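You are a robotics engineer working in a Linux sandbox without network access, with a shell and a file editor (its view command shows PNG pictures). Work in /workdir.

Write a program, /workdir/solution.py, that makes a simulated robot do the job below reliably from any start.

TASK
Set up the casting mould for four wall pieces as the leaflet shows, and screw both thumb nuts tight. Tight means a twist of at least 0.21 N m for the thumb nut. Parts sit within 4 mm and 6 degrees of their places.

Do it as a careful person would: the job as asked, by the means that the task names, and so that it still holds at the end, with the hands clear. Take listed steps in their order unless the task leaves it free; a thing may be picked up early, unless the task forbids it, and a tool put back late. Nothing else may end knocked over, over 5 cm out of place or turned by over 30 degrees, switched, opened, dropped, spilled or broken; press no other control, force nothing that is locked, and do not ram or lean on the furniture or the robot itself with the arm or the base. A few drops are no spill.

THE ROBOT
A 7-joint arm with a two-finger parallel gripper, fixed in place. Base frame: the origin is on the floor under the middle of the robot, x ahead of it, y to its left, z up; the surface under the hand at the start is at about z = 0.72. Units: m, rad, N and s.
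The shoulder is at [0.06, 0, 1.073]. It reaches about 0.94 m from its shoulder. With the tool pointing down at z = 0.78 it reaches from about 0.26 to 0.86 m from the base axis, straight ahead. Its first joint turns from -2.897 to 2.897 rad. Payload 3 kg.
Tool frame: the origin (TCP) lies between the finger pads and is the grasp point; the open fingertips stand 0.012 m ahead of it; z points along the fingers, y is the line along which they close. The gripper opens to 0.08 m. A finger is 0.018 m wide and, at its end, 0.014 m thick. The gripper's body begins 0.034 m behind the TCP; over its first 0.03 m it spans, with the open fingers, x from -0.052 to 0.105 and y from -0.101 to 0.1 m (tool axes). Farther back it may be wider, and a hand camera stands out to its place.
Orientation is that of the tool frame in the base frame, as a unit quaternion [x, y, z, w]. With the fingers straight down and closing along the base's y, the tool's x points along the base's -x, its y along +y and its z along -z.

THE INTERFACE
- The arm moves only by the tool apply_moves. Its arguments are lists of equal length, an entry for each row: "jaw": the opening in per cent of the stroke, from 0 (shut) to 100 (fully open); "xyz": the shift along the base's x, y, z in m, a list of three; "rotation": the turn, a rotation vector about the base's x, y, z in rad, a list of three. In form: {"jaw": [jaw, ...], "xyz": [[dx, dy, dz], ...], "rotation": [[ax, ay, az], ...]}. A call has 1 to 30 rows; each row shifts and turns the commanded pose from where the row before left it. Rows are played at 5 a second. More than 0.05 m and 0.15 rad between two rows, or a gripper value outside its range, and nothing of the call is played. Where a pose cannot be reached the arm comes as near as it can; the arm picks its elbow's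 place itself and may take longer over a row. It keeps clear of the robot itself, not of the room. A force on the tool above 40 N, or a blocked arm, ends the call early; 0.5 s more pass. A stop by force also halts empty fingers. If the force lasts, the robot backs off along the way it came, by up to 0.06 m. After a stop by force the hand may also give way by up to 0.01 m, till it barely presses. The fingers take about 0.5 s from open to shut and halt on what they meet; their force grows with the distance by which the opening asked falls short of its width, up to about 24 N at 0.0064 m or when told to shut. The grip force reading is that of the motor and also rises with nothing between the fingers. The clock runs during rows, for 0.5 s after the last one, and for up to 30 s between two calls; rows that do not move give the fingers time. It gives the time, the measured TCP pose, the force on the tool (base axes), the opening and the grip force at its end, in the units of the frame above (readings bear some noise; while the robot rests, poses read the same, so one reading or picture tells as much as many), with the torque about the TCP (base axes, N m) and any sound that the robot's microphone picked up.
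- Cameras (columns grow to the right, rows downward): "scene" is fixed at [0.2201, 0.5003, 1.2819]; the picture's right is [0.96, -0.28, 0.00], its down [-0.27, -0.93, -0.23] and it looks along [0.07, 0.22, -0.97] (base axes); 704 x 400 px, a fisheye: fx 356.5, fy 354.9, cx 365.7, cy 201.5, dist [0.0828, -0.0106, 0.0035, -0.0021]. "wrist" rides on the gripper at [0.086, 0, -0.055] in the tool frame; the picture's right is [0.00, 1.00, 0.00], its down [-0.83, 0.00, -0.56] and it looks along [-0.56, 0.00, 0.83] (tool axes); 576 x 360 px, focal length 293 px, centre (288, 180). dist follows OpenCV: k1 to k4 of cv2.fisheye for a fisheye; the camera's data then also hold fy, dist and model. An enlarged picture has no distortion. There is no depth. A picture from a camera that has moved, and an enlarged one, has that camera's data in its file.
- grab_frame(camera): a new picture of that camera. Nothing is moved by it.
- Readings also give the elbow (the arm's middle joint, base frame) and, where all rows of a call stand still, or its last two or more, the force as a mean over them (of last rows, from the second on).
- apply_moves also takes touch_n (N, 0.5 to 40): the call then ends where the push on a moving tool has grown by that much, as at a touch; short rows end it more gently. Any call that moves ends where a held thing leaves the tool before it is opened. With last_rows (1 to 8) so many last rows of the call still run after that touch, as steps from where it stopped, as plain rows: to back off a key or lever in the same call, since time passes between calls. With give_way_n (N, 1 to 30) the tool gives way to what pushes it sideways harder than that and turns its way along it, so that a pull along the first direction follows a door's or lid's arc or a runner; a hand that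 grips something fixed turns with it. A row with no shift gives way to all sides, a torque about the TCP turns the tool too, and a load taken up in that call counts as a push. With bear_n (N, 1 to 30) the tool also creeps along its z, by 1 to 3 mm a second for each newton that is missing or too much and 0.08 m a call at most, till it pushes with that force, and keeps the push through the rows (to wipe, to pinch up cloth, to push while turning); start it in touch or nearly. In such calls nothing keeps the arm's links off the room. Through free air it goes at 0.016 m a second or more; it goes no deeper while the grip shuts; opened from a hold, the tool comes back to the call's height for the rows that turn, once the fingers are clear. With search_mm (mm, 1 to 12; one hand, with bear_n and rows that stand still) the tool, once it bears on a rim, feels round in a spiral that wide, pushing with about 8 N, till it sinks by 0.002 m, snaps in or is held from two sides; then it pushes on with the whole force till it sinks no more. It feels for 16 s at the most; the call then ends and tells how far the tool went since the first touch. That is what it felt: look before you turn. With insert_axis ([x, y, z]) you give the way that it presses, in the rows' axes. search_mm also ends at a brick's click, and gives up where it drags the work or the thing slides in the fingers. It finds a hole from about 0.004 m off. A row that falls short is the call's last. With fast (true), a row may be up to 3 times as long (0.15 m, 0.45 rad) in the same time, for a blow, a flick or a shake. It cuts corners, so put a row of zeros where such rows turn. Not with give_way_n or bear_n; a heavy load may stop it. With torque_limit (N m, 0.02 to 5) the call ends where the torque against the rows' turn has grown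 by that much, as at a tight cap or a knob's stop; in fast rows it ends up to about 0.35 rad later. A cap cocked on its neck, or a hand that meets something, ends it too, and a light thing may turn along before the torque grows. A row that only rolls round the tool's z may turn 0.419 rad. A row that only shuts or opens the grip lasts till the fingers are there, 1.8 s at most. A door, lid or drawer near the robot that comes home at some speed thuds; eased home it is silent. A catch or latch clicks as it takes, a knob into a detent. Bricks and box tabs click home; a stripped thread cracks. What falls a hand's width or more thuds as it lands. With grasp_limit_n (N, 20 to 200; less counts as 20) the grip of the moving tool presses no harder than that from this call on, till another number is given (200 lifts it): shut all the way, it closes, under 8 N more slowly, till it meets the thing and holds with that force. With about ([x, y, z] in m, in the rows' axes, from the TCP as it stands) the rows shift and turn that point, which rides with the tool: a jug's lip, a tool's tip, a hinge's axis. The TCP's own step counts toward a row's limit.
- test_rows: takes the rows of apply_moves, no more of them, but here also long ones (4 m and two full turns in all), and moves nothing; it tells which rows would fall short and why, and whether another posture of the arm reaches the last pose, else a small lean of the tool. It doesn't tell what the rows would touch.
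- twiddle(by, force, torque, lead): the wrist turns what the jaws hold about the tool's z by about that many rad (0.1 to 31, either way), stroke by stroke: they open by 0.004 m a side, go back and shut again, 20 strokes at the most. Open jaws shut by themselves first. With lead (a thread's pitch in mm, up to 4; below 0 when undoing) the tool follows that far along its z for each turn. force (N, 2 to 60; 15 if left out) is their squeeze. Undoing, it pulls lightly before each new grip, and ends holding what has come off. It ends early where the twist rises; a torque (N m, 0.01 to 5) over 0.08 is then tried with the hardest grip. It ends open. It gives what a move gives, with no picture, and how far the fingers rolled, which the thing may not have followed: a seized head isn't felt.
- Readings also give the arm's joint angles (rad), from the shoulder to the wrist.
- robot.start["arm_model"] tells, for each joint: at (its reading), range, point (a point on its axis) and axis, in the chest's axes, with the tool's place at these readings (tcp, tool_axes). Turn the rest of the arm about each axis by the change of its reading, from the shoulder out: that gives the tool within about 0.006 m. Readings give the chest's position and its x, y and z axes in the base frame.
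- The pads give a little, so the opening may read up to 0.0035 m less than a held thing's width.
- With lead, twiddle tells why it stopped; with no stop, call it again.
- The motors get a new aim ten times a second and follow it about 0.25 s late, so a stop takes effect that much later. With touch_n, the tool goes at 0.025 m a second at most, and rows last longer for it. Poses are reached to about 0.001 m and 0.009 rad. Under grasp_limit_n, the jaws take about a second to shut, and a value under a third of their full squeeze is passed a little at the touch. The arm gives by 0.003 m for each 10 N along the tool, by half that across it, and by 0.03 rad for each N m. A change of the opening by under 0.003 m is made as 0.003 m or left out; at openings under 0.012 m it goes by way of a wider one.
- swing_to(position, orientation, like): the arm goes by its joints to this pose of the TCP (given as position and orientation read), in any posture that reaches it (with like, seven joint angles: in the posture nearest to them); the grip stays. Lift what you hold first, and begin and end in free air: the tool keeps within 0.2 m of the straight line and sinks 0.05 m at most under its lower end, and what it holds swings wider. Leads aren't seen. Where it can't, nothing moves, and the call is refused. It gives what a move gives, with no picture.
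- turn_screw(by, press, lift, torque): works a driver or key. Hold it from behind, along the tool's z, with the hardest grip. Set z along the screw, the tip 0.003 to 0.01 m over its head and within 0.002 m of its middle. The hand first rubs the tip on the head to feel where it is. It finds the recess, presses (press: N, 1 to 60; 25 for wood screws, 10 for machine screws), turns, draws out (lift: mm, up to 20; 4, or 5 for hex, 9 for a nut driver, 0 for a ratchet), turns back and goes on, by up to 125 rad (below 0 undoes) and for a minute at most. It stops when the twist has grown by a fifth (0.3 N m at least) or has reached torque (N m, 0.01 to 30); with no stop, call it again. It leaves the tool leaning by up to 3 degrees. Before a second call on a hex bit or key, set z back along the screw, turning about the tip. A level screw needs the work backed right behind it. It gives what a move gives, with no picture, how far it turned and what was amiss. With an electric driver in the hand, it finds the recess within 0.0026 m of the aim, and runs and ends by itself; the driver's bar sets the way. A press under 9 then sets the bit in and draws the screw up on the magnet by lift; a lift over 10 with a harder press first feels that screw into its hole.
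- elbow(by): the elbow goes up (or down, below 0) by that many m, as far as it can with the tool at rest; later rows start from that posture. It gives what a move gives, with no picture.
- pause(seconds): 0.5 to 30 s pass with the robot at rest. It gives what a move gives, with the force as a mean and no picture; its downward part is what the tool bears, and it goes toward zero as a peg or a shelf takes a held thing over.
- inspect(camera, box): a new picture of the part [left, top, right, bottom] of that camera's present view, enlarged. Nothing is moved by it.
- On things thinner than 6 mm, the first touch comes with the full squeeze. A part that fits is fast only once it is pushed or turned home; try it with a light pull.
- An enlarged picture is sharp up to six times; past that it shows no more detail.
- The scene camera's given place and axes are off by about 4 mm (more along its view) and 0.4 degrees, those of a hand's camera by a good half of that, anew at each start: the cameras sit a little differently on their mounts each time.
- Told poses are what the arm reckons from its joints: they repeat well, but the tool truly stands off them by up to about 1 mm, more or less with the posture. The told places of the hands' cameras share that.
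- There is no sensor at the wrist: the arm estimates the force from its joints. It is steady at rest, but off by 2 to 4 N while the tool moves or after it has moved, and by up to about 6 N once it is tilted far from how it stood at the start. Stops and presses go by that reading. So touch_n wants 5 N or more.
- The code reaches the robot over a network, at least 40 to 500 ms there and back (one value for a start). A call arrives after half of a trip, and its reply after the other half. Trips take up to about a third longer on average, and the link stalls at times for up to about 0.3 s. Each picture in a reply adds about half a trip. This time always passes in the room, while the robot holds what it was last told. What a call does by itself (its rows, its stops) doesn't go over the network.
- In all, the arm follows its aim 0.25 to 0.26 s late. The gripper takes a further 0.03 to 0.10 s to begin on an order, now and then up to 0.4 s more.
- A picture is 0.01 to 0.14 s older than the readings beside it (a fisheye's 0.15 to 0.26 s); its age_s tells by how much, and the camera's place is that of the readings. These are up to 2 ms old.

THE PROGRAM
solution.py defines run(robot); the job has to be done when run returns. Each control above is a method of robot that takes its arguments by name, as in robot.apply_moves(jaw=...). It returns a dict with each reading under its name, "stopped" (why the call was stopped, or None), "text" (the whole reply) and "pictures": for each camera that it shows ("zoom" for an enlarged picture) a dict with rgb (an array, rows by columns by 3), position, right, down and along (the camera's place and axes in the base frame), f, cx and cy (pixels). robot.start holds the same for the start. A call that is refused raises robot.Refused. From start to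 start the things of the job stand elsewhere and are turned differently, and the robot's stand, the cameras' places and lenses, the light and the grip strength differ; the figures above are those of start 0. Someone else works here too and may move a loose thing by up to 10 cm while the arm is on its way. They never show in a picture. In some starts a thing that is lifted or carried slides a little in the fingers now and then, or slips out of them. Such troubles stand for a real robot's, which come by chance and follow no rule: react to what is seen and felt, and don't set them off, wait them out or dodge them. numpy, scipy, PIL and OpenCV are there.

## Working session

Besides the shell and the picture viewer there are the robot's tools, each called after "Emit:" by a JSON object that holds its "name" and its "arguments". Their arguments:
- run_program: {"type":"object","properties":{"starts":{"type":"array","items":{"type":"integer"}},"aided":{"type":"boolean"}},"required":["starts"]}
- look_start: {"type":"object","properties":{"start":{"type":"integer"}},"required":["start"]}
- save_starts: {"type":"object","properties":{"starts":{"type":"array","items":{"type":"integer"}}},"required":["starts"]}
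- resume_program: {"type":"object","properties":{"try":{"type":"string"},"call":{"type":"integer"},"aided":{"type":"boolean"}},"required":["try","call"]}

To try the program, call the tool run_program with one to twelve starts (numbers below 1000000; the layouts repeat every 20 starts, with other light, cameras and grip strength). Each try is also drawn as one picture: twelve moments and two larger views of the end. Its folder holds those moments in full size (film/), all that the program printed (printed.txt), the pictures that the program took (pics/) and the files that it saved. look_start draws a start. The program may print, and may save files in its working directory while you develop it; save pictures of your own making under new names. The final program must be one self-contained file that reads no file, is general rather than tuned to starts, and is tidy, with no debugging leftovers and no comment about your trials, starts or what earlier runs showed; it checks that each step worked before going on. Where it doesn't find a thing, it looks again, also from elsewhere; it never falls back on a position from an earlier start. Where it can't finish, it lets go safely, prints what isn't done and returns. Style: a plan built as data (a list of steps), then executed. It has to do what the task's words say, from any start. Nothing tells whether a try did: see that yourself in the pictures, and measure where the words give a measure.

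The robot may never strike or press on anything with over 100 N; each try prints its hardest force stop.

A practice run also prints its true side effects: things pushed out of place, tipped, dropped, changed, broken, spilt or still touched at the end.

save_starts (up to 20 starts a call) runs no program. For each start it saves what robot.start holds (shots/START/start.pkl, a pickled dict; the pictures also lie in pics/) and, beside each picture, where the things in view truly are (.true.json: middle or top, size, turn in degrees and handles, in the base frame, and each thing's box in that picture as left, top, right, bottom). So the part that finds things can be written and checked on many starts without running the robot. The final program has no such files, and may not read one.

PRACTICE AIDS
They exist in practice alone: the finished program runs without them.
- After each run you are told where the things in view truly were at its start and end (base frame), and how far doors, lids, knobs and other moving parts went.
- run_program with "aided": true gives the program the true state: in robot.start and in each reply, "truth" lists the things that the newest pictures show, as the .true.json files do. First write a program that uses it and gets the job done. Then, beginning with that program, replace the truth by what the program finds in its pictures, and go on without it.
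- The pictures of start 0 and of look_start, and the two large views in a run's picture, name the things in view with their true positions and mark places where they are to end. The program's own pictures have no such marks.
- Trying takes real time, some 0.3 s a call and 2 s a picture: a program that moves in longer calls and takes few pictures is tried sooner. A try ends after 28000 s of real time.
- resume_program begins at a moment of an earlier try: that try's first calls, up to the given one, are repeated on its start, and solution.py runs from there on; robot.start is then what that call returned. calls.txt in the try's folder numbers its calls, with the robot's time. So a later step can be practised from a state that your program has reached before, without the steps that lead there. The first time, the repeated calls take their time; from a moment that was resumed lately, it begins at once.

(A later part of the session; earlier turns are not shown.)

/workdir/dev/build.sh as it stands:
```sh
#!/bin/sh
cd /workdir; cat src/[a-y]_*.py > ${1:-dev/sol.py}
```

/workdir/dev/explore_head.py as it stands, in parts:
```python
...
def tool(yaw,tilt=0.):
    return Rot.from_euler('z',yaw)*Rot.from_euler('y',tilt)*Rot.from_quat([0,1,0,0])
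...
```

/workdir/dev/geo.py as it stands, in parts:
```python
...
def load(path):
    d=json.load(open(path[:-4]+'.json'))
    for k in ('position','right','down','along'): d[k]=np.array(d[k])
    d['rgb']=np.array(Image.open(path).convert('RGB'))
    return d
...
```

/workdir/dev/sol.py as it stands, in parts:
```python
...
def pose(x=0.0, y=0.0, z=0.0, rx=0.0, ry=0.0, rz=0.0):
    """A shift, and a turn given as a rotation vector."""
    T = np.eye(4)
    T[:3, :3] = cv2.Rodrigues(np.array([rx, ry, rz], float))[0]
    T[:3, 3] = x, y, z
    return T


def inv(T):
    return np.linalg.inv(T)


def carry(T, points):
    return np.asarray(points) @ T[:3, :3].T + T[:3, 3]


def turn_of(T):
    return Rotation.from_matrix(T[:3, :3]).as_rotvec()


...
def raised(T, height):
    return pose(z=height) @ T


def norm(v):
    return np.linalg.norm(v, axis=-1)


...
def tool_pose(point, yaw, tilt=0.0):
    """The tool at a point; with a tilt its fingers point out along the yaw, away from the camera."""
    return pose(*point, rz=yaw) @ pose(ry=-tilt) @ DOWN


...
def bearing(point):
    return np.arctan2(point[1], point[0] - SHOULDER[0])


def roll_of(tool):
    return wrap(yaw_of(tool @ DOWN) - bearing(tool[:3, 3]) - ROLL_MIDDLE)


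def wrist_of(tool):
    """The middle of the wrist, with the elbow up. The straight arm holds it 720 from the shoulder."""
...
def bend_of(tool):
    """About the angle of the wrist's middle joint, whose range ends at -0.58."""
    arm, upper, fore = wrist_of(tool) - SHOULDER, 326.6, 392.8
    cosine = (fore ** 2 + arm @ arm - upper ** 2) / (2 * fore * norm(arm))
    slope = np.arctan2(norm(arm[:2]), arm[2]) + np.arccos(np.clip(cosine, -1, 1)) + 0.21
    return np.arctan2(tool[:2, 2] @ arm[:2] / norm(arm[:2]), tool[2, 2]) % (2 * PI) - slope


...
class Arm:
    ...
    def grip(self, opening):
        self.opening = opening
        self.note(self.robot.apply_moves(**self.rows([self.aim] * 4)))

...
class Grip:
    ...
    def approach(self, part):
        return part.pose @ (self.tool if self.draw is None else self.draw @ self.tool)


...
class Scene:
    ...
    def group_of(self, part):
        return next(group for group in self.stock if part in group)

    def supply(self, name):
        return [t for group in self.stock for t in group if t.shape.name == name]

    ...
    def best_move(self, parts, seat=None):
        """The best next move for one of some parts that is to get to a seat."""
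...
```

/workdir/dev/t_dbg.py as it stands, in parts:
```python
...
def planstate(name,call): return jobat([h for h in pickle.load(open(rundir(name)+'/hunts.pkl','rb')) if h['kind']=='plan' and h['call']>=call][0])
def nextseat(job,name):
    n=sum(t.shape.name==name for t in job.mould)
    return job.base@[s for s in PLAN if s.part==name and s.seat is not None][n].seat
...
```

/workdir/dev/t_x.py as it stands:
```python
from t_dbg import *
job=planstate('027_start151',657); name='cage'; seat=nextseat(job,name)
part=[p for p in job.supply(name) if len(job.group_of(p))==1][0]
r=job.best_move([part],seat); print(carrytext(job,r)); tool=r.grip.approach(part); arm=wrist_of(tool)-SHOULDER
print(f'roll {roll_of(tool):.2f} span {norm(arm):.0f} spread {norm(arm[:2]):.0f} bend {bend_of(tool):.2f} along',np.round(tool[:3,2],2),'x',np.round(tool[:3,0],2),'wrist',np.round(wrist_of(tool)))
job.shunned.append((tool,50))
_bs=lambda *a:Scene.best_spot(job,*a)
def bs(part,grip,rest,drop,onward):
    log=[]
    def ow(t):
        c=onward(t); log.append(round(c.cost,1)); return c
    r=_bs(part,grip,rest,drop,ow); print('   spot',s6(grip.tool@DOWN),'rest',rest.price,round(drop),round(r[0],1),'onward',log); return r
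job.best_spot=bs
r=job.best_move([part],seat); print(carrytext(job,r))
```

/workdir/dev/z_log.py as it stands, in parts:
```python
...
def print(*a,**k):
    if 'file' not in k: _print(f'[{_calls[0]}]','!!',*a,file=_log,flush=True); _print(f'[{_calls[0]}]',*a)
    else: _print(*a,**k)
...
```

```bash
cd /workdir; cat src/f_scout.py
```

```text
# ---------------------------------------------------------------- getting about and finding things

SURE, LIKELY = 1.5, 0.8                  # the credit with which a part counts as found, and as worth a closer look


class Scout(Scene):
    """Moves the hand over the table and keeps track of what is on it."""

    def __init__(self, robot):
        super().__init__()
        self.arm = Arm(robot)
        self.held = self.grip = None     # the part in the fingers, and how it is held
        self.hints = []                  # where the part that was last gone for has been, or was to go
        self.lost = None                 # that part, while it isn't known where it lies
        self.target = None               # the pose that the hand is making for
        self.rounds = itertools.cycle([(-1.2, 0, 1.2), (2.2, 0.6, -0.6)])

    # ---- moving

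    def balk(self, why):
        if self.target is not None:
            self.shunned.append((self.target, 4))
        raise Setback(why)

    def mislay(self, part, why):
        self.remove(part)
        self.held, self.lost = None, part
        raise Setback(f"the {part.shape.name} {why}")

    def check_move(self, stopped=None):
        if self.held:
            self.held.pose = self.arm.pose @ inv(self.grip.tool)
            if self.arm.gap < EMPTY:
                self.mislay(self.held, "has slipped out")
        if stopped:
            self.balk(f"a move was stopped ({stopped})")

    def go(self, goal, step=40, **options):
        self.check_move(self.arm.move(goal, step, **options))

    def rise(self, height):
        """Takes the hand straight up, if it is not yet this high over the table."""
        if self.arm.aim[2, 3] < self.table + height - 5:
            self.arm.move(raised(self.arm.aim, self.table + height - self.arm.aim[2, 3]), 25)
            self.check_move()

    def untwist(self):
        if self.arm.is_twisted():
            hang = self.held.shape.radius if self.held else 0
            self.rise(330 + hang)
            if self.arm.pose[2, 3] > self.table + 220 + hang:
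                self.arm.untwist(self.table + 330 + hang)
                self.check_move()

    def clearance(self, tool):
        """The room that the hand and its load have at a pose of the tool."""
        world = self.world()
        load = [self.room(Thing(self.held.shape, tool @ inv(self.grip.tool)), world)] if self.held else []
        return min(*self.hand_room(tool, self.arm.opening, world), *load)

    def route(self, start, goal):
        """The poses up and across at the lowest clear height, and those down to the goal."""
        for height in self.table + np.array([190, 240, 290, 350]):
            a, b = (raised(T, max(0, height - T[2, 3])) for T in (start, goal))
            across = line(a, b, 40)
            if all(self.clearance(T) > 12 for T in across):
                break
        return line(start, a, 25) + across, line(b, goal, 15)[1:]

    def travel(self, goal):
        """Goes to a pose by way of free air, and by touch once things are near."""
        self.untwist()
        over, down = self.route(self.arm.aim, goal)
        free = list(itertools.takewhile(lambda T: self.clearance(T) > 22, down))
        self.check_move(self.arm.follow(over + over[-1:] + free))
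        if len(free) < len(down):
            self.go(goal, 5, touch_n=12)

    # ---- looking

    def vantage(self, point, distance, turns=(0, 0.7, -0.7), tilts=(-0.2, 0.1, -0.5, 0.4)):
        """A pose from which the camera has the point in the middle of its free view; first choices come first."""
        options = []
        for (i, turn), (j, tilt) in itertools.product(enumerate(turns), enumerate(tilts)):
            tool = tool_pose((0, 0, 0), bearing(point) + turn, tilt)
            tool[:3, 3] = point - carry(tool @ MOUNT, [0, -0.06 * distance, distance])
            options.append((min(self.strain(tool, 80, self.world()), 1000) + 0.4 * (i + j), tool))
        return min(options, key=first)[1]

    def view(self, tool, *subjects):
        """Pictures with open fingers from a pose, or from as near to it as the arm gets."""
        self.target = None
        self.rise(190)
        self.arm.opening = 80
        with contextlib.suppress(Setback):
            self.travel(tool)
        return self.arm.look(*subjects)

    def overview(self, towards, radius, pitch=0.3):
        tool = tool_pose((0, 0, 0), towards, pitch - CAMERA_PITCH)
        eye = [SHOULDER[0] + radius * np.cos(towards), radius * np.sin(towards), self.table + 510]
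        tool[:3, 3] = eye - (tool @ MOUNT)[:3, 3]
        return self.view(tool)[0]

    def sweep(self, shifted=0.0):
        """Pictures of the whole work area, from a zigzag of places."""
        bearings = bearing(self.base[:3, 3]) + shifted + np.linspace(-0.95, 0.95, 10)
        if bearing(self.arm.aim[:3, 3]) > bearings.mean():
            bearings = bearings[::-1]
        return [self.overview(b, *((300, 0.37), (510, 0.2))[k % 2]) for k, b in enumerate(bearings)]

    # ---- the first look round

    def find_base(self):
        self.rise(380)
        likeliest = 0.6 * bearing(self.arm.aim[:3, 3])
        for radius in (380, 520):
            for towards in sorted(np.radians(np.arange(-90, 91, 30)), key=lambda b: abs(b - likeliest)):
                picture = self.overview(towards, radius)
                score, at = search(kit("base"), [picture], self.table, picture.told[:3, 3], 560,
                                   np.arange(0, PI, 0.035), 2.5)[0]
                if score > 0.68 and 300 < norm(at[:2, 3]) < 900:
                    self.mould = kit("base", at if at[:2, 1] @ at[:2, 3] > 0 else at @ pose(rz=PI))
                    return
        raise Trouble("the mould's base is not in sight")

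    def calibrate(self, views):
        """Finds the base's pose and the error of the camera's mount from views of the base."""
        marks = []
        for pictures in views:
            base = [Thing(BASE, self.base)]
            if pictures[0].shows(base[0].points(), []).mean() > 0.7:
                scan(base, pictures[:1], base, x=(20, 2), y=(20, 2), z=(9, 3), rz=(0.03, 0.015))
                if fit(base, pictures, base, (3, 3, 3, 0.01, 0.01, 0.02), (2.5, 1.5, 1, 0.6)) > 0.6:
                    marks += marks_of(base, pictures, base, 0.6)
        score = fit(self.mould, [p for pictures in views for p in pictures], self.mould, (10, 10, 2, 0, 0, 0.1),
                    (20, 8, 3, 1), (4, 4, 5, 0.008, 0.008, 0.008), marks)
        if score < 0.65:
            raise Setback("the views of the base don't agree")
        self.table = self.base[2, 3] - BASE_HEIGHT

    def survey(self):
        """Finds the base, calibrates the camera on it, and maps the table."""
        self.stock, self.scenery = [], []
        self.find_base()
        points = self.mould[0].points()
        halves = [points[BASE.points[:, 0] < 0], points[BASE.points[:, 0] > 0]]
        views = [self.view(self.vantage(self.base[:3, 3] + [0, 0, 20], 270, [turn], [tilt]), *halves)
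                 for turn, tilt in ((-1.25, -0.5), (-1.25, 0), (0, 0), (1.25, 0), (1.25, -0.5))]
        pictures = self.sweep()
        self.calibrate(views + [[p] for p in pictures])
        self.find_leaflet(pictures)
        for name in ("plate", "cage", "side", "bar", "nut", "nut"):
            group = self.discover(kit(name), pictures) or self.discover(kit(name), self.sweep(0.1))
            if not group:
                raise Setback(f"a {name} is not in sight")
            self.stock.append(group)
        self.find_clutter(pictures)

    def find_leaflet(self, pictures):
        score, at = search(kit("leaflet")[:1], pictures, self.table, carry(self.base, [0, 220, 0]), 220,
                           yaw_of(self.base) + np.arange(-0.5, 0.5, 0.01), 2.5)[0]
        if score > 0.6:
            self.scenery = kit("leaflet", at)
            scan(self.scenery, pictures, [], x=(60, 3), y=(3, 3))
            fit(self.scenery, pictures, [], (10, 3, 0, 0, 0, 0.02), (5, 3))

    def find_clutter(self, pictures):
        spots = busy_spots(pictures, self.table + 40, self.base[:3, 3], 700)
        for thing in self.world():
            spots = spots[thing.distances(spots) > 48]
        self.clutter = np.concatenate([spots + [0, 0, up] for up in (10, 30, 50)])
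        self.area = np.concatenate([t.points()[:, :2] for t in self.world() if t not in self.scenery])

    def discover(self, model, pictures, centre=None, reach=600, yaws=np.arange(0, PI, 0.035)):
        """Looks for a group, modelled about the origin, at places that nothing else has. Returns it or None."""
        small = model[0].shape is NUT
        centre = self.base[:3, 3] if centre is None else centre
        world, best, least = self.world(), None, 0.55
        for score, at in search(model, pictures, self.table, centre, reach, [0, PI / 12] if small else yaws,
                                1.5 if small or reach < 300 else 2.5, 8):
            group = [Thing(t.shape, at @ t.pose) for t in model]
            if score < (0.55 if small else 0.22) or group[0].distance(world, 0) < -2:
                continue
            borne = fit(group, pictures, world + group, (4, 4, 0, 0, 0, 0.05), (4, 2.5, 1.5))
            if borne > least:
                best, least = group, borne + 0.08
        return best

    # ---- finding things again

    def pinpoint(self, part):
        """Measures a part from just over it. Tells whether it is there."""
        group, world = self.group_of(part), self.world()
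        pictures, before = self.arm.look(part.points()), [t.pose for t in group]
        level = inv(before[0]) @ pose(*before[0][:3, 3], rz=np.arctan2(*before[0][1::-1, 0]))
        scan(group, pictures[:1], world, level, x=(21 if part.shape is BAR else 6, 1.5), y=(6, 1.5), rz=(0.04, 0.02))
        fit(group, pictures, world, (3, 3, 0.7, 0, 0, 0.1), pivot=level)
        if fit([part], pictures, world, (1, 1, 0.5, 0.01, 0.005, 0.01), (1.2, 0.8, 0.6)) > 0.4:
            return True
        for thing, at in zip(group, before):
            thing.pose = at
        return False

    def relocate(self, group, pictures, reach, turn=PI):
        """Finds a holder with its parts again, wherever it has got to within a reach and a turn."""
        foot = pose(*group[0].pose[:2, 3], self.table, rz=yaw_of(group[0].pose))
        self.stock.remove(group)
        found = self.discover([Thing(t.shape, inv(foot) @ t.pose) for t in group], pictures, foot[:3, 3], reach,
                              np.arange(-turn, turn, 0.035))
        self.stock.append(group)
        if found:
            shift(group, found[0].pose @ inv(group[0].pose))
        return bool(found)

    def sight(self, group):
        """Looks where a holder stands now: from close by, then from farther off, then everywhere."""
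        middle = np.r_[group[0].pose[:2, 3], group[-1].pose[2, 3]]
        if not (self.relocate(group, self.view(self.vantage(middle, 330)), 130)
                or self.relocate(group, [self.view(self.vantage(middle, 420, [t]))[0] for t in (-0.8, 0.8)], 250)
                or self.relocate(group, self.sweep(), 600)):
            raise Setback(f"the {group[0].shape.name} is not in sight")

    def recognise(self, shape, pictures, centre, reach, hints):
        """Looks for a part that may lie anyhow. Returns its credit, and the part."""
        world, guesses = self.world(), list(hints)
        masks = [unexplained(picture, world) for picture in pictures]
        if shape is NUT:
            found = [(score, at @ rest) for rest in (pose(z=16), pose(rx=PI)) for up in range(0, 92, 7)
                     for score, at in search([Thing(NUT, rest)], pictures, self.table + up, centre, reach,
                                             [0, PI / 12], 1.5, 3)]
            guesses += [at for _, at in sorted(found, key=first, reverse=True)[:30]]
            families = map(poses_on_rim, blobs(pictures, masks, np.r_[centre[:2], self.table + 15.5], reach, 36))
        else:
            families = (poses_on(shape, ends) for ends in edges_in_space(pictures, masks, self.table, centre, reach))
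        guesses += likely_poses(shape, families, pictures, masks, self.table)
        best = 0.0, None
        for part in (Thing(shape, guess) for guess in guesses if norm(guess[:3, 3] - SHOULDER) < 1000):
            fit([part], pictures, world + [part], (4, 4, 4, 0.1, 0.1, 0.1), (3, 2, 1.2, 0.8))
            gap = min(self.room(part, world), *(t.distances(part.points()).min() for t in world))
            weight = np.clip(1.12 - 0.08 * abs(gap), 0, 1) / shape.radius
            credit = weight * evidence(part, pictures, masks, world)
            if credit > best[0]:                       # a grained surface bears out a wrong pose just as well
                beside = [Thing(shape, part.pose @ pose(a, a, a)) for a in (-4, 4)]
                credit -= weight * max(0, np.mean([evidence(t, pictures, masks, world) for t in beside]))
                best = max(best, (credit, part), key=first)
        return best

    def hunt(self, lost):
        """Finds a part again: round its last place, then round whatever looks like it farther off."""
        shape, hints = lost.shape, [lost.pose, *self.hints]
        centre = np.r_[lost.middle()[:2], self.table + 30]
        disc = np.array(ring(0, 0, 0, shape.radius + 30))[:, 0]
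        for attempt in range(6):
            views = [self.view(self.vantage(centre, 310, [turn, 0.6 * turn]), centre + disc)
                     for turn in next(self.rounds)]
            for group in list(self.stock):             # a holder that stands close by may have been jogged
                if group[0].shape.name not in KINDS and group[0].distances([centre])[0] < 90:
                    self.relocate(group, [v[0] for v in views], 30, 0.35)
            credit, part = self.recognise(shape, [v[-1] for v in views], centre, 150, hints)
            if credit > SURE and norm((part.middle() - centre)[:2]) < 40:
                return part
            if credit < SURE:
                wide, reach = [v[0] for v in views], 280
                if attempt % 2:
                    wide, reach = self.sweep(0.05 * attempt), 600
                    self.find_leaflet(wide)
                credit, part = self.recognise(shape, wide, centre, reach, hints)
            if credit > LIKELY:
                centre, hints = part.middle(), hints + [part.pose]
        raise Trouble(f"the {shape.name} can't be found")

    def recover(self):
        """Sees to it that every part's place is known."""
        self.check_move()
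        if self.lost:
            part = self.hunt(self.lost)
            part.pose = KINDS[part.shape.name].righted(part.pose)
            self.stock.append([part])
            self.lost = None
```

```bash
cd /workdir; dev/build.sh; cd dev; time python t_x.py; cat t_dbg.py; grep -n "meet the robot" -r ../runs/02[5-7]*/printed.txt | cut -c1-260 | awk -F: '{print $1}' | uniq -c
```

```text
cage 6.2 grip -31 0 2 / -53 0 172 w 12 o 24 tilt 0.97
roll -2.26 span 452 spread 424 bend 0.55 along [ 0.8  -0.21 -0.56] x [-0.55  0.15 -0.83] wrist [ 72. 424. 919.]
   spot -30 0 -10 / -0 -90 -0 rest 1 0 56.5 onward [inf, inf, np.float64(56.2), inf, inf, inf, inf, inf]
   spot -27 0 -10 / -0 -90 -0 rest 1 0 56.5 onward [inf, inf, np.float64(56.2), inf, inf, inf, inf, inf]
cage 56.2 grip -31 0 2 / -53 0 172 w 12 o 24 tilt 0.97
from state import *
import time
def planstate(name,call): return jobat([h for h in pickle.load(open(rundir(name)+'/hunts.pkl','rb')) if h['kind']=='plan' and h['call']>=call][0])
def nextseat(job,name):
    n=sum(t.shape.name==name for t in job.mould)
    return job.base@[s for s in PLAN if s.part==name and s.seat is not None][n].seat
if __name__=='__main__':
    job=planstate(sys.argv[1],int(sys.argv[2])); name=sys.argv[3]
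    seat=nextseat(job,name)
    for part in job.supply(name):
        if len(job.group_of(part))>1: continue
        print('part',s6(inv(job.base)@part.pose),'room',job.room(part,job.world(part)))
        kind=KINDS[name]; w=job.world(part); n=0; ok=[]
        for g in kind.grips+kind.other_grips:
            tool=g.approach(part)
            if tilt_of(tool)<MOST_TILT:
                n+=1; ok.append((job.grip_cost(part,g,w),-min(job.hand_room(tool,g.opening,w+[part])),g))
        ok.sort(key=lambda o:o[:2]); print(n,'grips,',sum(o[0]<np.inf for o in ok),'feasible')
        for c,r,g in ok[:4]: print('  ',round(c,1),s6(g.tool@DOWN),g.width,g.opening,f'tilt {tilt_of(g.approach(part)):.2f}',np.round(job.hand_room(g.approach(part),g.opening,w+[part]),1))
        _bs=lambda *a:Scene.best_spot(job,*a)
        def bs(part,grip,rest,drop,onward):
            log=[]
            def ow(t):
                c=onward(t); log.append(round(c.cost,1)); return c
            r=_bs(part,grip,rest,drop,ow); print('   spot',s6(grip.tool@DOWN),'rest',rest.price,round(drop),round(r[0],1),'tilt there %.2f'%tilt_of(rest.pose_for(part)@grip.tool),'onward',log); return r
        job.best_spot=bs; t=time.time(); print(carrytext(job,job.best_move([part],seat)),time.time()-t)
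real	0m15.400s
user	0m15.346s
sys	0m0.078s
```

```bash
cd /workdir; ls runs | tail -12; ls runs/027_start151; grep -n "test_rows\|fall short" runs/027_start151/printed.txt | tail -12 | cut -c1-600; cat dev/z_log.py
```

```text
026_start144
026_start145
026_start146
026_start147
027_start148
027_start149
027_start150
027_start151
027_start152
027_start153
027_start154
027_start155
calls.txt
film
film.png
fits.pkl
hunts.pkl
log.txt
pics
printed.txt
solution.py


# ======== development logging
import sys, time, pickle, traceback
_log=open('log.txt','w'); _calls=[0]; _dumps=[]; _hunts=[]; _job=[None]
def _w(*a): print(f'[{_calls[0]}]',*a,file=_log,flush=True)
def _p6(T): return ' '.join(f'{v:.1f}' for v in T[:3,3])+' / '+' '.join(f'{v:.1f}' for v in np.degrees(turn_of(T)))
class _Robot:
    def __init__(s,r): s._r=r; s.start=r.start; s.Refused=r.Refused
    def __getattr__(s,n):
        f=getattr(s._r,n)
        def g(**k):
            try: r=f(**k)
            except s.Refused as e: _w('REFUSED',n,str(e)[:300]); raise
            _calls[0]+=1
            for p in (r.get('pictures') or {}).values(): p['call']=_calls[0]
            if n=='test_rows': _w('    test_rows',r['text'][:200].replace('\n',' | '))
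            elif n not in('grab_frame','inspect'):
                extra=[l for l in r['text'].split('\n') if l.split(':')[0] not in('clock','position','orientation','wrist_force','mean force','torque','finger_gap','grasp_force','joint angles','elbow','chest position','chest axes') and 'joints allow' not in l]
                _w('   ',n,len(k.get('jaw',[])),{a:b for a,b in k.items() if a not in('jaw','xyz','rotation','position','orientation','like')} or '',f"t{r.get('clock')}",r.get('position'),'F',r.get('wrist_force'),'gap',r.get('finger_gap'),'q1',r['joint angles'][0],' | '.join(extra))
            return r
        return g
_Pinit=Picture.__init__
def _pi(s,data,gap,lens): _Pinit(s,data,gap,lens); s.call=data.get('call'); s.gap=gap
Picture.__init__=_pi
_fit=fit
def _tw(w): return [(t.shape.name,t.pose) for t in w]
def fit(things,pictures,world,*a,**k):
    before=things[0].pose; s=_fit(things,pictures,world,*a,**k); who=sys._getframe(1).f_code.co_name
    if who!='recognise' and (who not in('calibrate',) or len(pictures)>3):
        _w('  fit',who,things[0].shape.name,len(things),f'{s:.2f}','at',_p6(things[0].pose),'d',_p6(inv(before)@things[0].pose))
        _dumps.append(dict(who=who,score=s,call=_calls[0],lens=pictures[0].lens.pose,pics=[(p.call,p.gap) for p in pictures],before=before,things=_tw(things),world=_tw(world)))
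    return s
def _trace(cls,name,show):
    f=getattr(cls,name)
    def g(s,*a,**k):
        t=time.process_time(); r=f(s,*a,**k); _w(' ',name,show(s,a,r),f'({time.process_time()-t:.1f}s)'); return r
    setattr(cls,name,g)
def _state(s): return dict(call=_calls[0],table=s.table,mould=_tw(s.mould),stock=[_tw(g) for g in s.stock],scenery=_tw(s.scenery),clutter=s.clutter,area=s.area,lens=s.arm.lens.pose)
def _carry(s,r):
    if not r.part: return 'none'
    g=r.grip
    return f'{r.part.shape.name} {r.cost:.2f} from '+_p6(inv(s.base)@r.part.pose)+' grip '+_p6(g.tool@DOWN)+f' w {g.width:.0f} open {g.opening:.0f} tilt {tilt_of(g.approach(r.part)):.2f}'+(' draw' if g.draw is not None else '')+(' vague' if g.vague else '')+(' DETOUR '+_p6(inv(s.base)@r.place)+(' topples' if r.rest.topples else '') if r.rest else '')
def _chk(s,a,r): _hunts.append(dict(_state(s),kind='plan')); return _carry(s,r)
def _rec(s,a,r):
    _hunts.append(dict(_state(s),kind='rec',name=a[0].name,pics=[(p.call,p.gap) for p in a[1]],centre=a[2],reach=a[3],hints=list(a[4]),credit=r[0],pose=r[1] and r[1].pose))
    return f'{a[0].name} reach {a[3]} credit {r[0]:.2f} '+(_p6(r[1].pose) if r[1] else '')
_trace(Scout,'calibrate',lambda s,a,r:_p6(s.base)+' lens '+_p6(s.arm.lens.pose))
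_trace(Job,'checked',_chk)
_trace(Scout,'recognise',_rec)
_trace(Job,'feel',lambda s,a,r:f'{s.held.shape.name} {r} grip '+_p6(s.grip.tool@DOWN))
_trace(Job,'lower',lambda s,a,r:f'height {a[1]} short {r:.1f}')
_trace(Job,'offset_from_seat',lambda s,a,r:'None' if r is None else _p6(r))
_trace(Arm,'settle',lambda s,a,r:_p6(inv(a[0])@s.pose))
_perform=perform
def perform(job,step): _job[0]=job; _w('STEP',step.words); return _perform(job,step)
_print=print
def print(*a,**k):
    if 'file' not in k: _print(f'[{_calls[0]}]','!!',*a,file=_log,flush=True); _print(f'[{_calls[0]}]',*a)
    else: _print(*a,**k)
_run=run
def run(robot):
    t=time.time()
    try: _run(_Robot(robot))
    except Exception: _w('CRASH',traceback.format_exc()); raise
    finally: pickle.dump(_dumps,open('fits.pkl','wb')); pickle.dump(_hunts,open('hunts.pkl','wb')); _w('real',time.time()-t,'cpu',time.process_time())
_trace(Job,'start_thread',lambda s,a,r:f'{r}')
```

```bash
cd /workdir; grep -h "meet the robot" runs/*/log.txt | cut -c1-300 | sort | uniq -c | sort -rn | head -20; grep -c "meet the robot" runs/*/log.txt | grep -v ":0"; sed -n '/\[65[0-9]\]/,/\[67[0-9]\]/p' runs/027_start151/log.txt | cut -c1-420 | head -70
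```

```text
      1 [918]     apply_moves 24  t2281.9 [0.2549, 0.463, 0.9193] F [0.4, -0.3, 2.7] gap 0.0242 q1 -0.555 out of reach, approached as far as the arm can: row 17 (row 17: the arm would meet the robot's body; short by 0.004 m and 0.087 rad)
      1 [905]     apply_moves 30  t2237.5 [0.2596, 0.4642, 0.9196] F [-0.3, -0.6, 2.5] gap 0.0246 q1 -0.497 out of reach, approached as far as the arm can: row 28 (row 28: the arm would meet the robot's body; short by 0.003 m and 0.087 rad)
      1 [892]     apply_moves 24  t2192.9 [0.2522, 0.4647, 0.9201] F [0.0, -0.6, 1.6] gap 0.0242 q1 -0.565 out of reach, approached as far as the arm can: row 17 (row 17: the arm would meet the robot's body; short by 0.004 m and 0.087 rad)
      1 [879]     apply_moves 30  t2148.2 [0.2592, 0.4635, 0.9198] F [0.7, -0.5, 2.9] gap 0.0244 q1 -0.489 out of reach, approached as far as the arm can: row 28 (row 28: the arm would meet the robot's body; short by 0.003 m and 0.105 rad)
      1 [866]     apply_moves 24  t2103.9 [0.2551, 0.463, 0.9193] F [-0.5, 0.4, 3.5] gap 0.0244 q1 -0.557 out of reach, approached as far as the arm can: row 17 (row 17: the arm would meet the robot's body; short by 0.004 m and 0.087 rad)
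      1 [853]     apply_moves 30  t2058.8 [0.2593, 0.4635, 0.9192] F [0.2, -0.8, 2.8] gap 0.0237 q1 -0.492 out of reach, approached as far as the arm can: row 28 (row 28: the arm would meet the robot's body; short by 0.003 m and 0.105 rad)
      1 [840]     apply_moves 24  t2014.1 [0.2523, 0.4645, 0.9196] F [-0.1, -0.6, 3.4] gap 0.0239 q1 -0.565 out of reach, approached as far as the arm can: row 17 (row 17: the arm would meet the robot's body; short by 0.004 m and 0.087 rad)
      1 [827]     apply_moves 30  t1970.6 [0.2587, 0.4637, 0.9199] F [-0.3, 0.5, 2.2] gap 0.0244 q1 -0.49 out of reach, approached as far as the arm can: row 28 (row 28: the arm would meet the robot's body; short by 0.003 m and 0.105 rad)
      1 [814]     apply_moves 24  t1926.6 [0.2521, 0.4645, 0.9197] F [-0.1, -0.5, 3.3] gap 0.0237 q1 -0.567 out of reach, approached as far as the arm can: row 17 (row 17: the arm would meet the robot's body; short by 0.004 m and 0.087 rad)
      1 [801]     apply_moves 30  t1884.0 [0.2588, 0.4638, 0.9196] F [-0.7, -0.4, 3.1] gap 0.0244 q1 -0.49 out of reach, approached as far as the arm can: row 28 (row 28: the arm would meet the robot's body; short by 0.003 m and 0.105 rad)
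      1 [788]     apply_moves 24  t1839.7 [0.2531, 0.4643, 0.92] F [-0.4, -0.8, 2.5] gap 0.0244 q1 -0.571 out of reach, approached as far as the arm can: row 17 (row 17: the arm would meet the robot's body; short by 0.004 m and 0.087 rad)
      1 [775]     apply_moves 30  t1797.1 [0.2623, 0.4622, 0.9206] F [-0.3, -1.4, 3.2] gap 0.0244 q1 -0.48 out of reach, approached as far as the arm can: row 28 (row 28: the arm would meet the robot's body; short by 0.003 m and 0.105 rad)
      1 [762]     apply_moves 24  t1752.8 [0.2525, 0.4637, 0.9214] F [0.2, -1.4, 2.7] gap 0.0244 q1 -0.527 out of reach, approached as far as the arm can: row 16 (row 16: the arm would meet the robot's body; short by 0.004 m and 0.087 rad)
      1 [749]     apply_moves 30  t1710.9 [0.2587, 0.4635, 0.92] F [-0.6, -0.1, 2.2] gap 0.0246 q1 -0.485 out of reach, approached as far as the arm can: row 28 (row 28: the arm would meet the robot's body; short by 0.003 m and 0.105 rad)
      1 [736]     apply_moves 24  t1667.1 [0.2521, 0.4638, 0.9213] F [0.4, -0.7, 1.8] gap 0.0242 q1 -0.536 out of reach, approached as far as the arm can: row 16 (row 16: the arm would meet the robot's body; short by 0.004 m and 0.07 rad)
      1 [723]     apply_moves 30  t1624.2 [0.2608, 0.4634, 0.9199] F [-0.7, -1.2, 2.0] gap 0.0242 q1 -0.496 out of reach, approached as far as the arm can: row 28 (row 28: the arm would meet the robot's body; short by 0.003 m and 0.087 rad)
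      1 [710]     apply_moves 24  t1580.2 [0.253, 0.4638, 0.9198] F [-0.3, -0.9, 3.1] gap 0.0242 q1 -0.553 out of reach, approached as far as the arm can: row 17 (row 17: the arm would meet the robot's body; short by 0.004 m and 0.087 rad)
      1 [697]     apply_moves 30  t1537.2 [0.2616, 0.4631, 0.92] F [-0.2, -0.3, 0.7] gap 0.0235 q1 -0.485 out of reach, approached as far as the arm can: row 28 (row 28: the arm would meet the robot's body; short by 0.003 m and 0.105 rad)
      1 [684]     apply_moves 24  t1495.4 [0.2521, 0.4642, 0.9196] F [-0.1, -0.6, 3.0] gap 0.0244 q1 -0.572 out of reach, approached as far as the arm can: row 17 (row 17: the arm would meet the robot's body; short by 0.004 m and 0.087 rad)
      1 [671]     apply_moves 30  t1453.7 [0.261, 0.4636, 0.9199] F [0.3, 0.0, 1.8] gap 0.0237 q1 -0.496 out of reach, approached as far as the arm can: row 28 (row 28: the arm would meet the robot's body; short by 0.003 m and 0.105 rad)
runs/017_start14/log.txt:1
runs/021_start105/log.txt:18
runs/024_start112/log.txt:15
runs/024_start117/log.txt:3
runs/024_start118/log.txt:1
runs/027_start151/log.txt:23
runs/027_start152/log.txt:1
runs/027_start155/log.txt:1
[650]     apply_moves 15  t1381.0 [0.2658, 0.4633, 0.8743] F [-0.5, -0.4, 0.2] gap 0.0214 q1 0.504 
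[652]   fit feel cage 1 0.82 at 255.0 465.3 837.7 / -119.0 14.4 120.3 d -0.8 0.7 -0.0 / -0.6 -0.6 -0.0
[652]   fit feel cage 1 0.82 at 255.0 465.3 837.7 / -119.0 14.4 120.3 d -0.8 0.7 -0.0 / -0.6 -0.6 -0.0
[652]   fit feel cage 1 0.82 at 255.0 465.3 837.7 / -119.0 14.4 120.3 d -0.8 0.7 -0.0 / -0.6 -0.6 -0.0
[652]   feel cage True grip -36.7 -0.9 -10.6 / 69.4 -68.4 -69.9 (0.8s)
[653]     apply_moves 7 {'touch_n': 12} t1384.7 [0.2659, 0.4641, 0.834] F [0.0, -0.2, 0.5] gap 0.0214 q1 0.571 
[654]     apply_moves 13 {'touch_n': 10} t1388.0 [0.2658, 0.4639, 0.7999] F [-0.1, 0.3, 1.0] gap 0.0214 q1 0.637 
[655]     apply_moves 3  t1389.5 [0.2657, 0.4639, 0.7999] F [0.0, 0.1, 1.2] gap 0.0276 q1 0.637 
[656]     apply_moves 8  t1391.7 [0.2655, 0.4638, 0.8595] F [-0.2, 0.5, -0.7] gap 0.0276 q1 0.543 
[657]     test_rows would fall short: row 20, 21, 22, 23, 24, 25, 26, 27, 28, 29, 30 (row 20: the arm would meet the robot's body; short by 0.0 m and 0.07 rad; another posture of the arm reaches the last pose)
[657]   checked cage 56.22 from -109.0 -159.4 20.8 / 110.7 29.7 -110.2 grip -31.0 0.0 1.5 / -53.2 0.0 172.0 w 12 open 24 tilt 0.97 (12.2s)
[658]     apply_moves 30  t1410.5 [0.2551, 0.4658, 0.9107] F [-1.2, 0.0, 1.9] gap 0.0235 q1 2.592 out of reach, approached as far as the arm can: row 21 (row 21: the arm would meet the robot's body; short by 0.0 m and 0.07 rad)
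[658] !! hang cage 4 in its notches: the cage can't be come at as it was seen
[659]     apply_moves 7  t1412.6 [0.2555, 0.4652, 0.9502] F [-1.5, -0.1, 1.3] gap 0.0235 q1 2.761 
[660]     apply_moves 5  t1414.0 [0.2558, 0.4664, 0.9704] F [-0.2, -0.9, 2.0] gap 0.08 q1 2.862 out of reach, approached as far as the arm can: row 1 (row 1: joint 1, 7 at its end (1 is at the shoulder); short by 0.005 m and 0.0 rad)
[661]     swing_to 0  t1417.7 [0.261, 0.4795, 1.0503] F [-0.3, -0.2, -1.2] gap 0.08 q1 1.311 
[662]     apply_moves 17  t1421.7 [0.2543, 0.4612, 0.9723] F [0.3, -0.8, -0.8] gap 0.08 q1 1.239 
[665]     apply_moves 15  t1425.9 [0.2704, 0.4326, 0.9722] F [0.2, 0.7, 0.2] gap 0.08 q1 1.189 
[668]     apply_moves 15  t1430.1 [0.3033, 0.4374, 0.9719] F [-0.3, -0.1, 1.0] gap 0.08 q1 1.14 
[670]   recognise cage reach 150 credit 2.59 255.5 466.4 762.9 / -118.9 16.3 119.0 (7.7s)
```

```bash
cd /workdir; ls shots | head -30; python - <<'E'
import pickle,glob
s=pickle.load(open(sorted(glob.glob('shots/*/start.pkl'))[0],'rb'))
print(s['arm_model']); print(s['joint angles'], s['position'], s['orientation'])
E
head -5 runs/027_start151/calls.txt; ls dev
```

```text
0
1
10
11
12
13
14
15
16
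17
18
19
2
3
4
5
6
7
8
9
{'at': [1.16867, -0.26424, 0.38415, 2.51886, 0.12828, 0.87249, 1.4577], 'range': [[-2.86234, 2.86234], [-1.72788, 1.72788], [-2.86234, 2.86234], [0.10472, 3.03687], [-2.86234, 2.86234], [-0.57596, 3.12414], [-3.64774, 2.07694]], 'point': [[0.06, 0.0, 0.0], [0.06, 0.0, 0.0], [0.0277, -0.0759, 0.305], [0.0281, 0.0041, 0.325], [0.0567, 0.3498, 0.1408], [0.0567, 0.3498, 0.1408], [0.0666, 0.4373, 0.0338]], 'axis': [[0.0, 0.0, 1.0], [-0.9202, 0.3914, 0.0], [-0.1022, -0.2403, 0.9653], [-0.9947, 0.03, -0.0979], [0.0862, 0.7611, -0.6429], [-0.9936, 0.1126, 0.0001], [-0.0001, 0.0, -1.0]], 'slides': [False, False, False, False, False, False, False], 'tcp': [0.0666, 0.4372, -0.0662], 'tool_axes': [[-1.0, -0.0002, 0.0001], [-0.0002, 1.0, 0.0], [-0.0001, 0.0, -1.0]]}
[1.169, -0.264, 0.384, 2.519, 0.127, 0.873, 1.457] [0.0666, 0.4371, 1.0067] [0.0, 1.0, 0.0, 0.0]
1 2.4 s apply_moves
2 2.6 s grab_frame
3 6.1 s apply_moves
4 6.3 s grab_frame
5 10.5 s apply_moves
build.sh
cal0.pkl
cal1.pkl
d.py
dropsheet.py
e.py
explore_head.py
geo.py
lay.pkl
layouts.py
lg.py
m1.py
m2.py
m3.py
meas.py
mk.sh
nuts.py
nuts2.py
sheet.py
show_survey.py
showfit.py
showrec.py
sol.py
state.py
states.pkl
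sub.py
summ.py
t_cagem.py
t_cal.py
t_chain.py
t_clut.py
t_dbg.py
t_dist.py
t_flat.py
t_hunt.py
t_lay.py
t_leaf.py
t_map.py
t_nut.py
t_plan.py
t_rec.py
t_reg.py
t_rel.py
t_reloc.py
t_s2.py
t_search.py
t_seat.py
t_spot.py
t_states.py
t_sv.py
t_synth.py
t_x.py
util.py
x_nut.py
z_drop.py
z_inject.py
z_log.py
z_probe.py
z_resume.py
z_survey.py
```

```bash
cd /workdir; sed -n 1,140p src/a_geometry.py
```

```text
"""Sets up the casting mould: two sides, five plates, four cages, the clamp bar and two thumb nuts.

Every thing is found by fitting a wire model of it to pictures of the wrist camera. The job is the
list PLAN; each of its steps is checked in a picture before the next one begins.
Lengths are in mm, angles in rad, and poses are 4 x 4 matrices in the robot's base frame.
"""
import bisect
import contextlib
import copy
import functools
import itertools
import operator
from dataclasses import dataclass, replace

import cv2
import numpy as np
from scipy import fft, ndimage
from scipy.spatial.transform import Rotation

PI = np.pi
first = operator.itemgetter(0)           # options are tuples that begin with their cost or their merit


# ---------------------------------------------------------------- poses

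def pose(x=0.0, y=0.0, z=0.0, rx=0.0, ry=0.0, rz=0.0):
    """A shift, and a turn given as a rotation vector."""
    T = np.eye(4)
    T[:3, :3] = cv2.Rodrigues(np.array([rx, ry, rz], float))[0]
    T[:3, 3] = x, y, z
    return T


def inv(T):
    return np.linalg.inv(T)


def carry(T, points):
    return np.asarray(points) @ T[:3, :3].T + T[:3, 3]


def turn_of(T):
    return Rotation.from_matrix(T[:3, :3]).as_rotvec()


def yaw_of(T):
    return np.arctan2(T[1, 0] - T[0, 1], T[0, 0] + T[1, 1])


def wrap(angle, period=2 * PI):
    return (angle + period / 2) % period - period / 2


def raised(T, height):
    return pose(z=height) @ T


def norm(v):
    return np.linalg.norm(v, axis=-1)


def tilt_of(tool):
    """How far the fingers point off straight down."""
    return np.arccos(np.clip(-tool[2, 2], -1, 1))


def frame_along(origin, direction):
    """A pose whose x points along the direction."""
    turn = Rotation.align_vectors([direction], [[1, 0, 0]])[0]
    return pose(*origin, *turn.as_rotvec())


def near(a, b, distance, angle):
    return norm((a - b)[:3, 3]) < distance and norm(turn_of(inv(a) @ b)) < angle


DOWN = pose(ry=PI)                       # fingers straight down, closing along y
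CAMERA_PITCH = 0.597
MOUNT = pose(85.7, 0, -55, ry=-CAMERA_PITCH) @ pose(rz=PI / 2)


def tool_pose(point, yaw, tilt=0.0):
    """The tool at a point; with a tilt its fingers point out along the yaw, away from the camera."""
    return pose(*point, rz=yaw) @ pose(ry=-tilt) @ DOWN


# ---------------------------------------------------------------- wire models

def loop(points):
    return list(zip(points, points[1:] + points[:1]))


def rectangle(x, y, z, a, b):
    return loop([(x - a, y - b, z), (x + a, y - b, z), (x + a, y + b, z), (x - a, y + b, z)])


def ring(x, y, z, radius, corners=16):
    angles = np.arange(corners) * 2 * PI / corners
    return loop([(x + radius * np.cos(a), y + radius * np.sin(a), z) for a in angles])


def uprights(x, y, a, b, low, high):
    return [((x + i, y + j, low), (x + i, y + j, high)) for i in (-a, a) for j in (-b, b)]


def frame(x, y, a, b, low, high):
    return rectangle(x, y, low, a, b) + rectangle(x, y, high, a, b) + uprights(x, y, a, b, low, high)


def block(x, y, a, b, low, high):
    return [((x - a, y - b, low), (x + a, y + b, high))]


def comb(a, gaps, gap, y, b, low, high):
    """The blocks that are left of a strip from -a to a when gaps are cut across it."""
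    ends = [-a, *(x + s * gap for x in gaps for s in (-1, 1)), a]
    return [((left, y - b, low), (right, y + b, high)) for left, right in zip(ends[::2], ends[1::2])]


class Shape:
    """Points along a thing's edges with their directions, boxes that fill it, and its plainest edges."""

    def __init__(self, name, edges, boxes, spacing=2.0, plain=()):
        edges = np.array(edges, float)
        span = edges[:, 1] - edges[:, 0]
        counts = np.maximum(1, np.round(norm(span) / spacing)).astype(int)
        edge = np.repeat(np.arange(len(edges)), counts)
        share = np.concatenate([(np.arange(n) + 0.5) / n for n in counts])
        self.name = name
        self.plain = np.array(plain, float)
        self.points = edges[edge, 0] + span[edge] * share[:, None]
        self.tangents = (span / norm(span)[:, None])[edge]
        self.boxes = np.array(boxes, float)
        self.corners = np.array([c for box in self.boxes for c in itertools.product(*box.T)])
        self.probes = np.concatenate([self.corners, self.boxes.mean(1), self.points[::max(1, round(8 / spacing))]])
        self.radius = norm(self.corners).max()


BASE_HEIGHT, SLOT_Y, STUD_X, STUD_TIP = 20.0, 31.0, 104.0, 85.0
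```

```bash
cd /workdir/dev; cat > t_ik.py <<'E'
from t_dbg import *
from scipy.optimize import least_squares
M=pickle.load(open('../shots/0/start.pkl','rb'))['arm_model']
def fk(q):
    T=np.eye(4); pts=[]
    for a,p,ax,at in zip(q,M['point'],M['axis'],M['at']):
        p=np.array(p)*1000+[0,0,1073]; ax=np.array(ax)/norm(ax); pts.append(carry(T,p))
        T=T@pose(*p)@pose(0,0,0,*(ax*(a-at)))@pose(*-p)
    E=np.eye(4); E[:3,:3]=Rotation.from_matrix(np.array(M['tool_axes']).T).as_matrix(); E[:3,3]=np.array(M['tcp'])*1000+[0,0,1073]
    return T@E,pts
def ik(tool,q3=0):
    b=bearing(tool[:3,3])
    def res(x):
        T=fk([x[0],x[1],q3,*x[2:]])[0]; return np.r_[(T-tool)[:3,3]/100,turn_of(inv(tool)@T)]
    r=least_squares(res,[b,0.2,1.9,0,1.1,-roll_of(tool)*0+(-0.785-roll_of(tool))])
    return np.r_[r.x[:2],q3,r.x[2:]],r.cost
if __name__=='__main__':
    job=planstate('027_start151',657); name='cage'; seat=nextseat(job,name)
    part=[p for p in job.supply(name) if len(job.group_of(p))==1][0]
    r=job.best_move([part],seat); tool=r.grip.approach(part)
    for T in (tool,raised(tool,120),tool_pose((500,0,800),0),tool_pose((500,0,800),1),tool_pose((500,0,800),-1.4,0.5),tool_pose((500,0,800),-1.4,1.0),tool_pose((500,0,800),1.4,1.0),tool_pose((500,0,800),3.0,0.6)):
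        q,c=ik(T); print(np.round(q,2),f'{c:.0e} roll {roll_of(T):.2f} q7c {q[6]+0.785:.2f} bend {bend_of(T):.2f}',np.round(wrist_of(T)),np.round(fk(q)[1][5]))
E
python t_ik.py
```

```text
[ 1.44  0.56  0.    2.17 -1.2   1.07  2.68] 8e-19 roll -2.26 q7c 3.47 bend 0.55 [ 72. 424. 919.] [122. 461. 975.]
[ 1.45  0.27  0.    2.26 -1.1   1.16  2.48] 6e-19 roll -2.26 q7c 3.26 bend 0.79 [  72.  424. 1039.] [ 113.  448. 1087.]
[0.   0.28 0.   2.58 0.   0.28 0.  ] 1e-22 roll -0.82 q7c 0.79 bend 0.28 [ 412.    0. 1007.] [ 412.    0. 1007.]
[ 0.    0.28  0.    2.58  0.    0.28 -1.  ] 1e-22 roll 0.18 q7c -0.21 bend 0.28 [ 412.   -0. 1007.] [ 412.    0. 1007.]
[ 0.08  0.31  0.    2.49 -1.09  0.57  2.47] 2e-29 roll -2.22 q7c 3.26 bend 0.25 [397.  79. 984.] [ 440.   29. 1015.]
[ 0.31  0.45  0.    2.38 -1.25  1.07  2.79] 1e-24 roll -2.22 q7c 3.57 bend 0.48 [385. 151. 921.] [448. 122. 981.]
[-0.31  0.45  0.    2.38  1.26  1.07 -2.79] 4e-30 roll 0.58 q7c -2.01 bend 0.48 [ 385. -151.  921.] [ 448. -122.  981.]
[-0.02  0.49  0.    2.13  0.07  1.12 -3.08] 1e-29 roll 2.18 q7c -2.29 bend 1.12 [ 543.  -18. 1020.] [ 543.  -12. 1020.]
```

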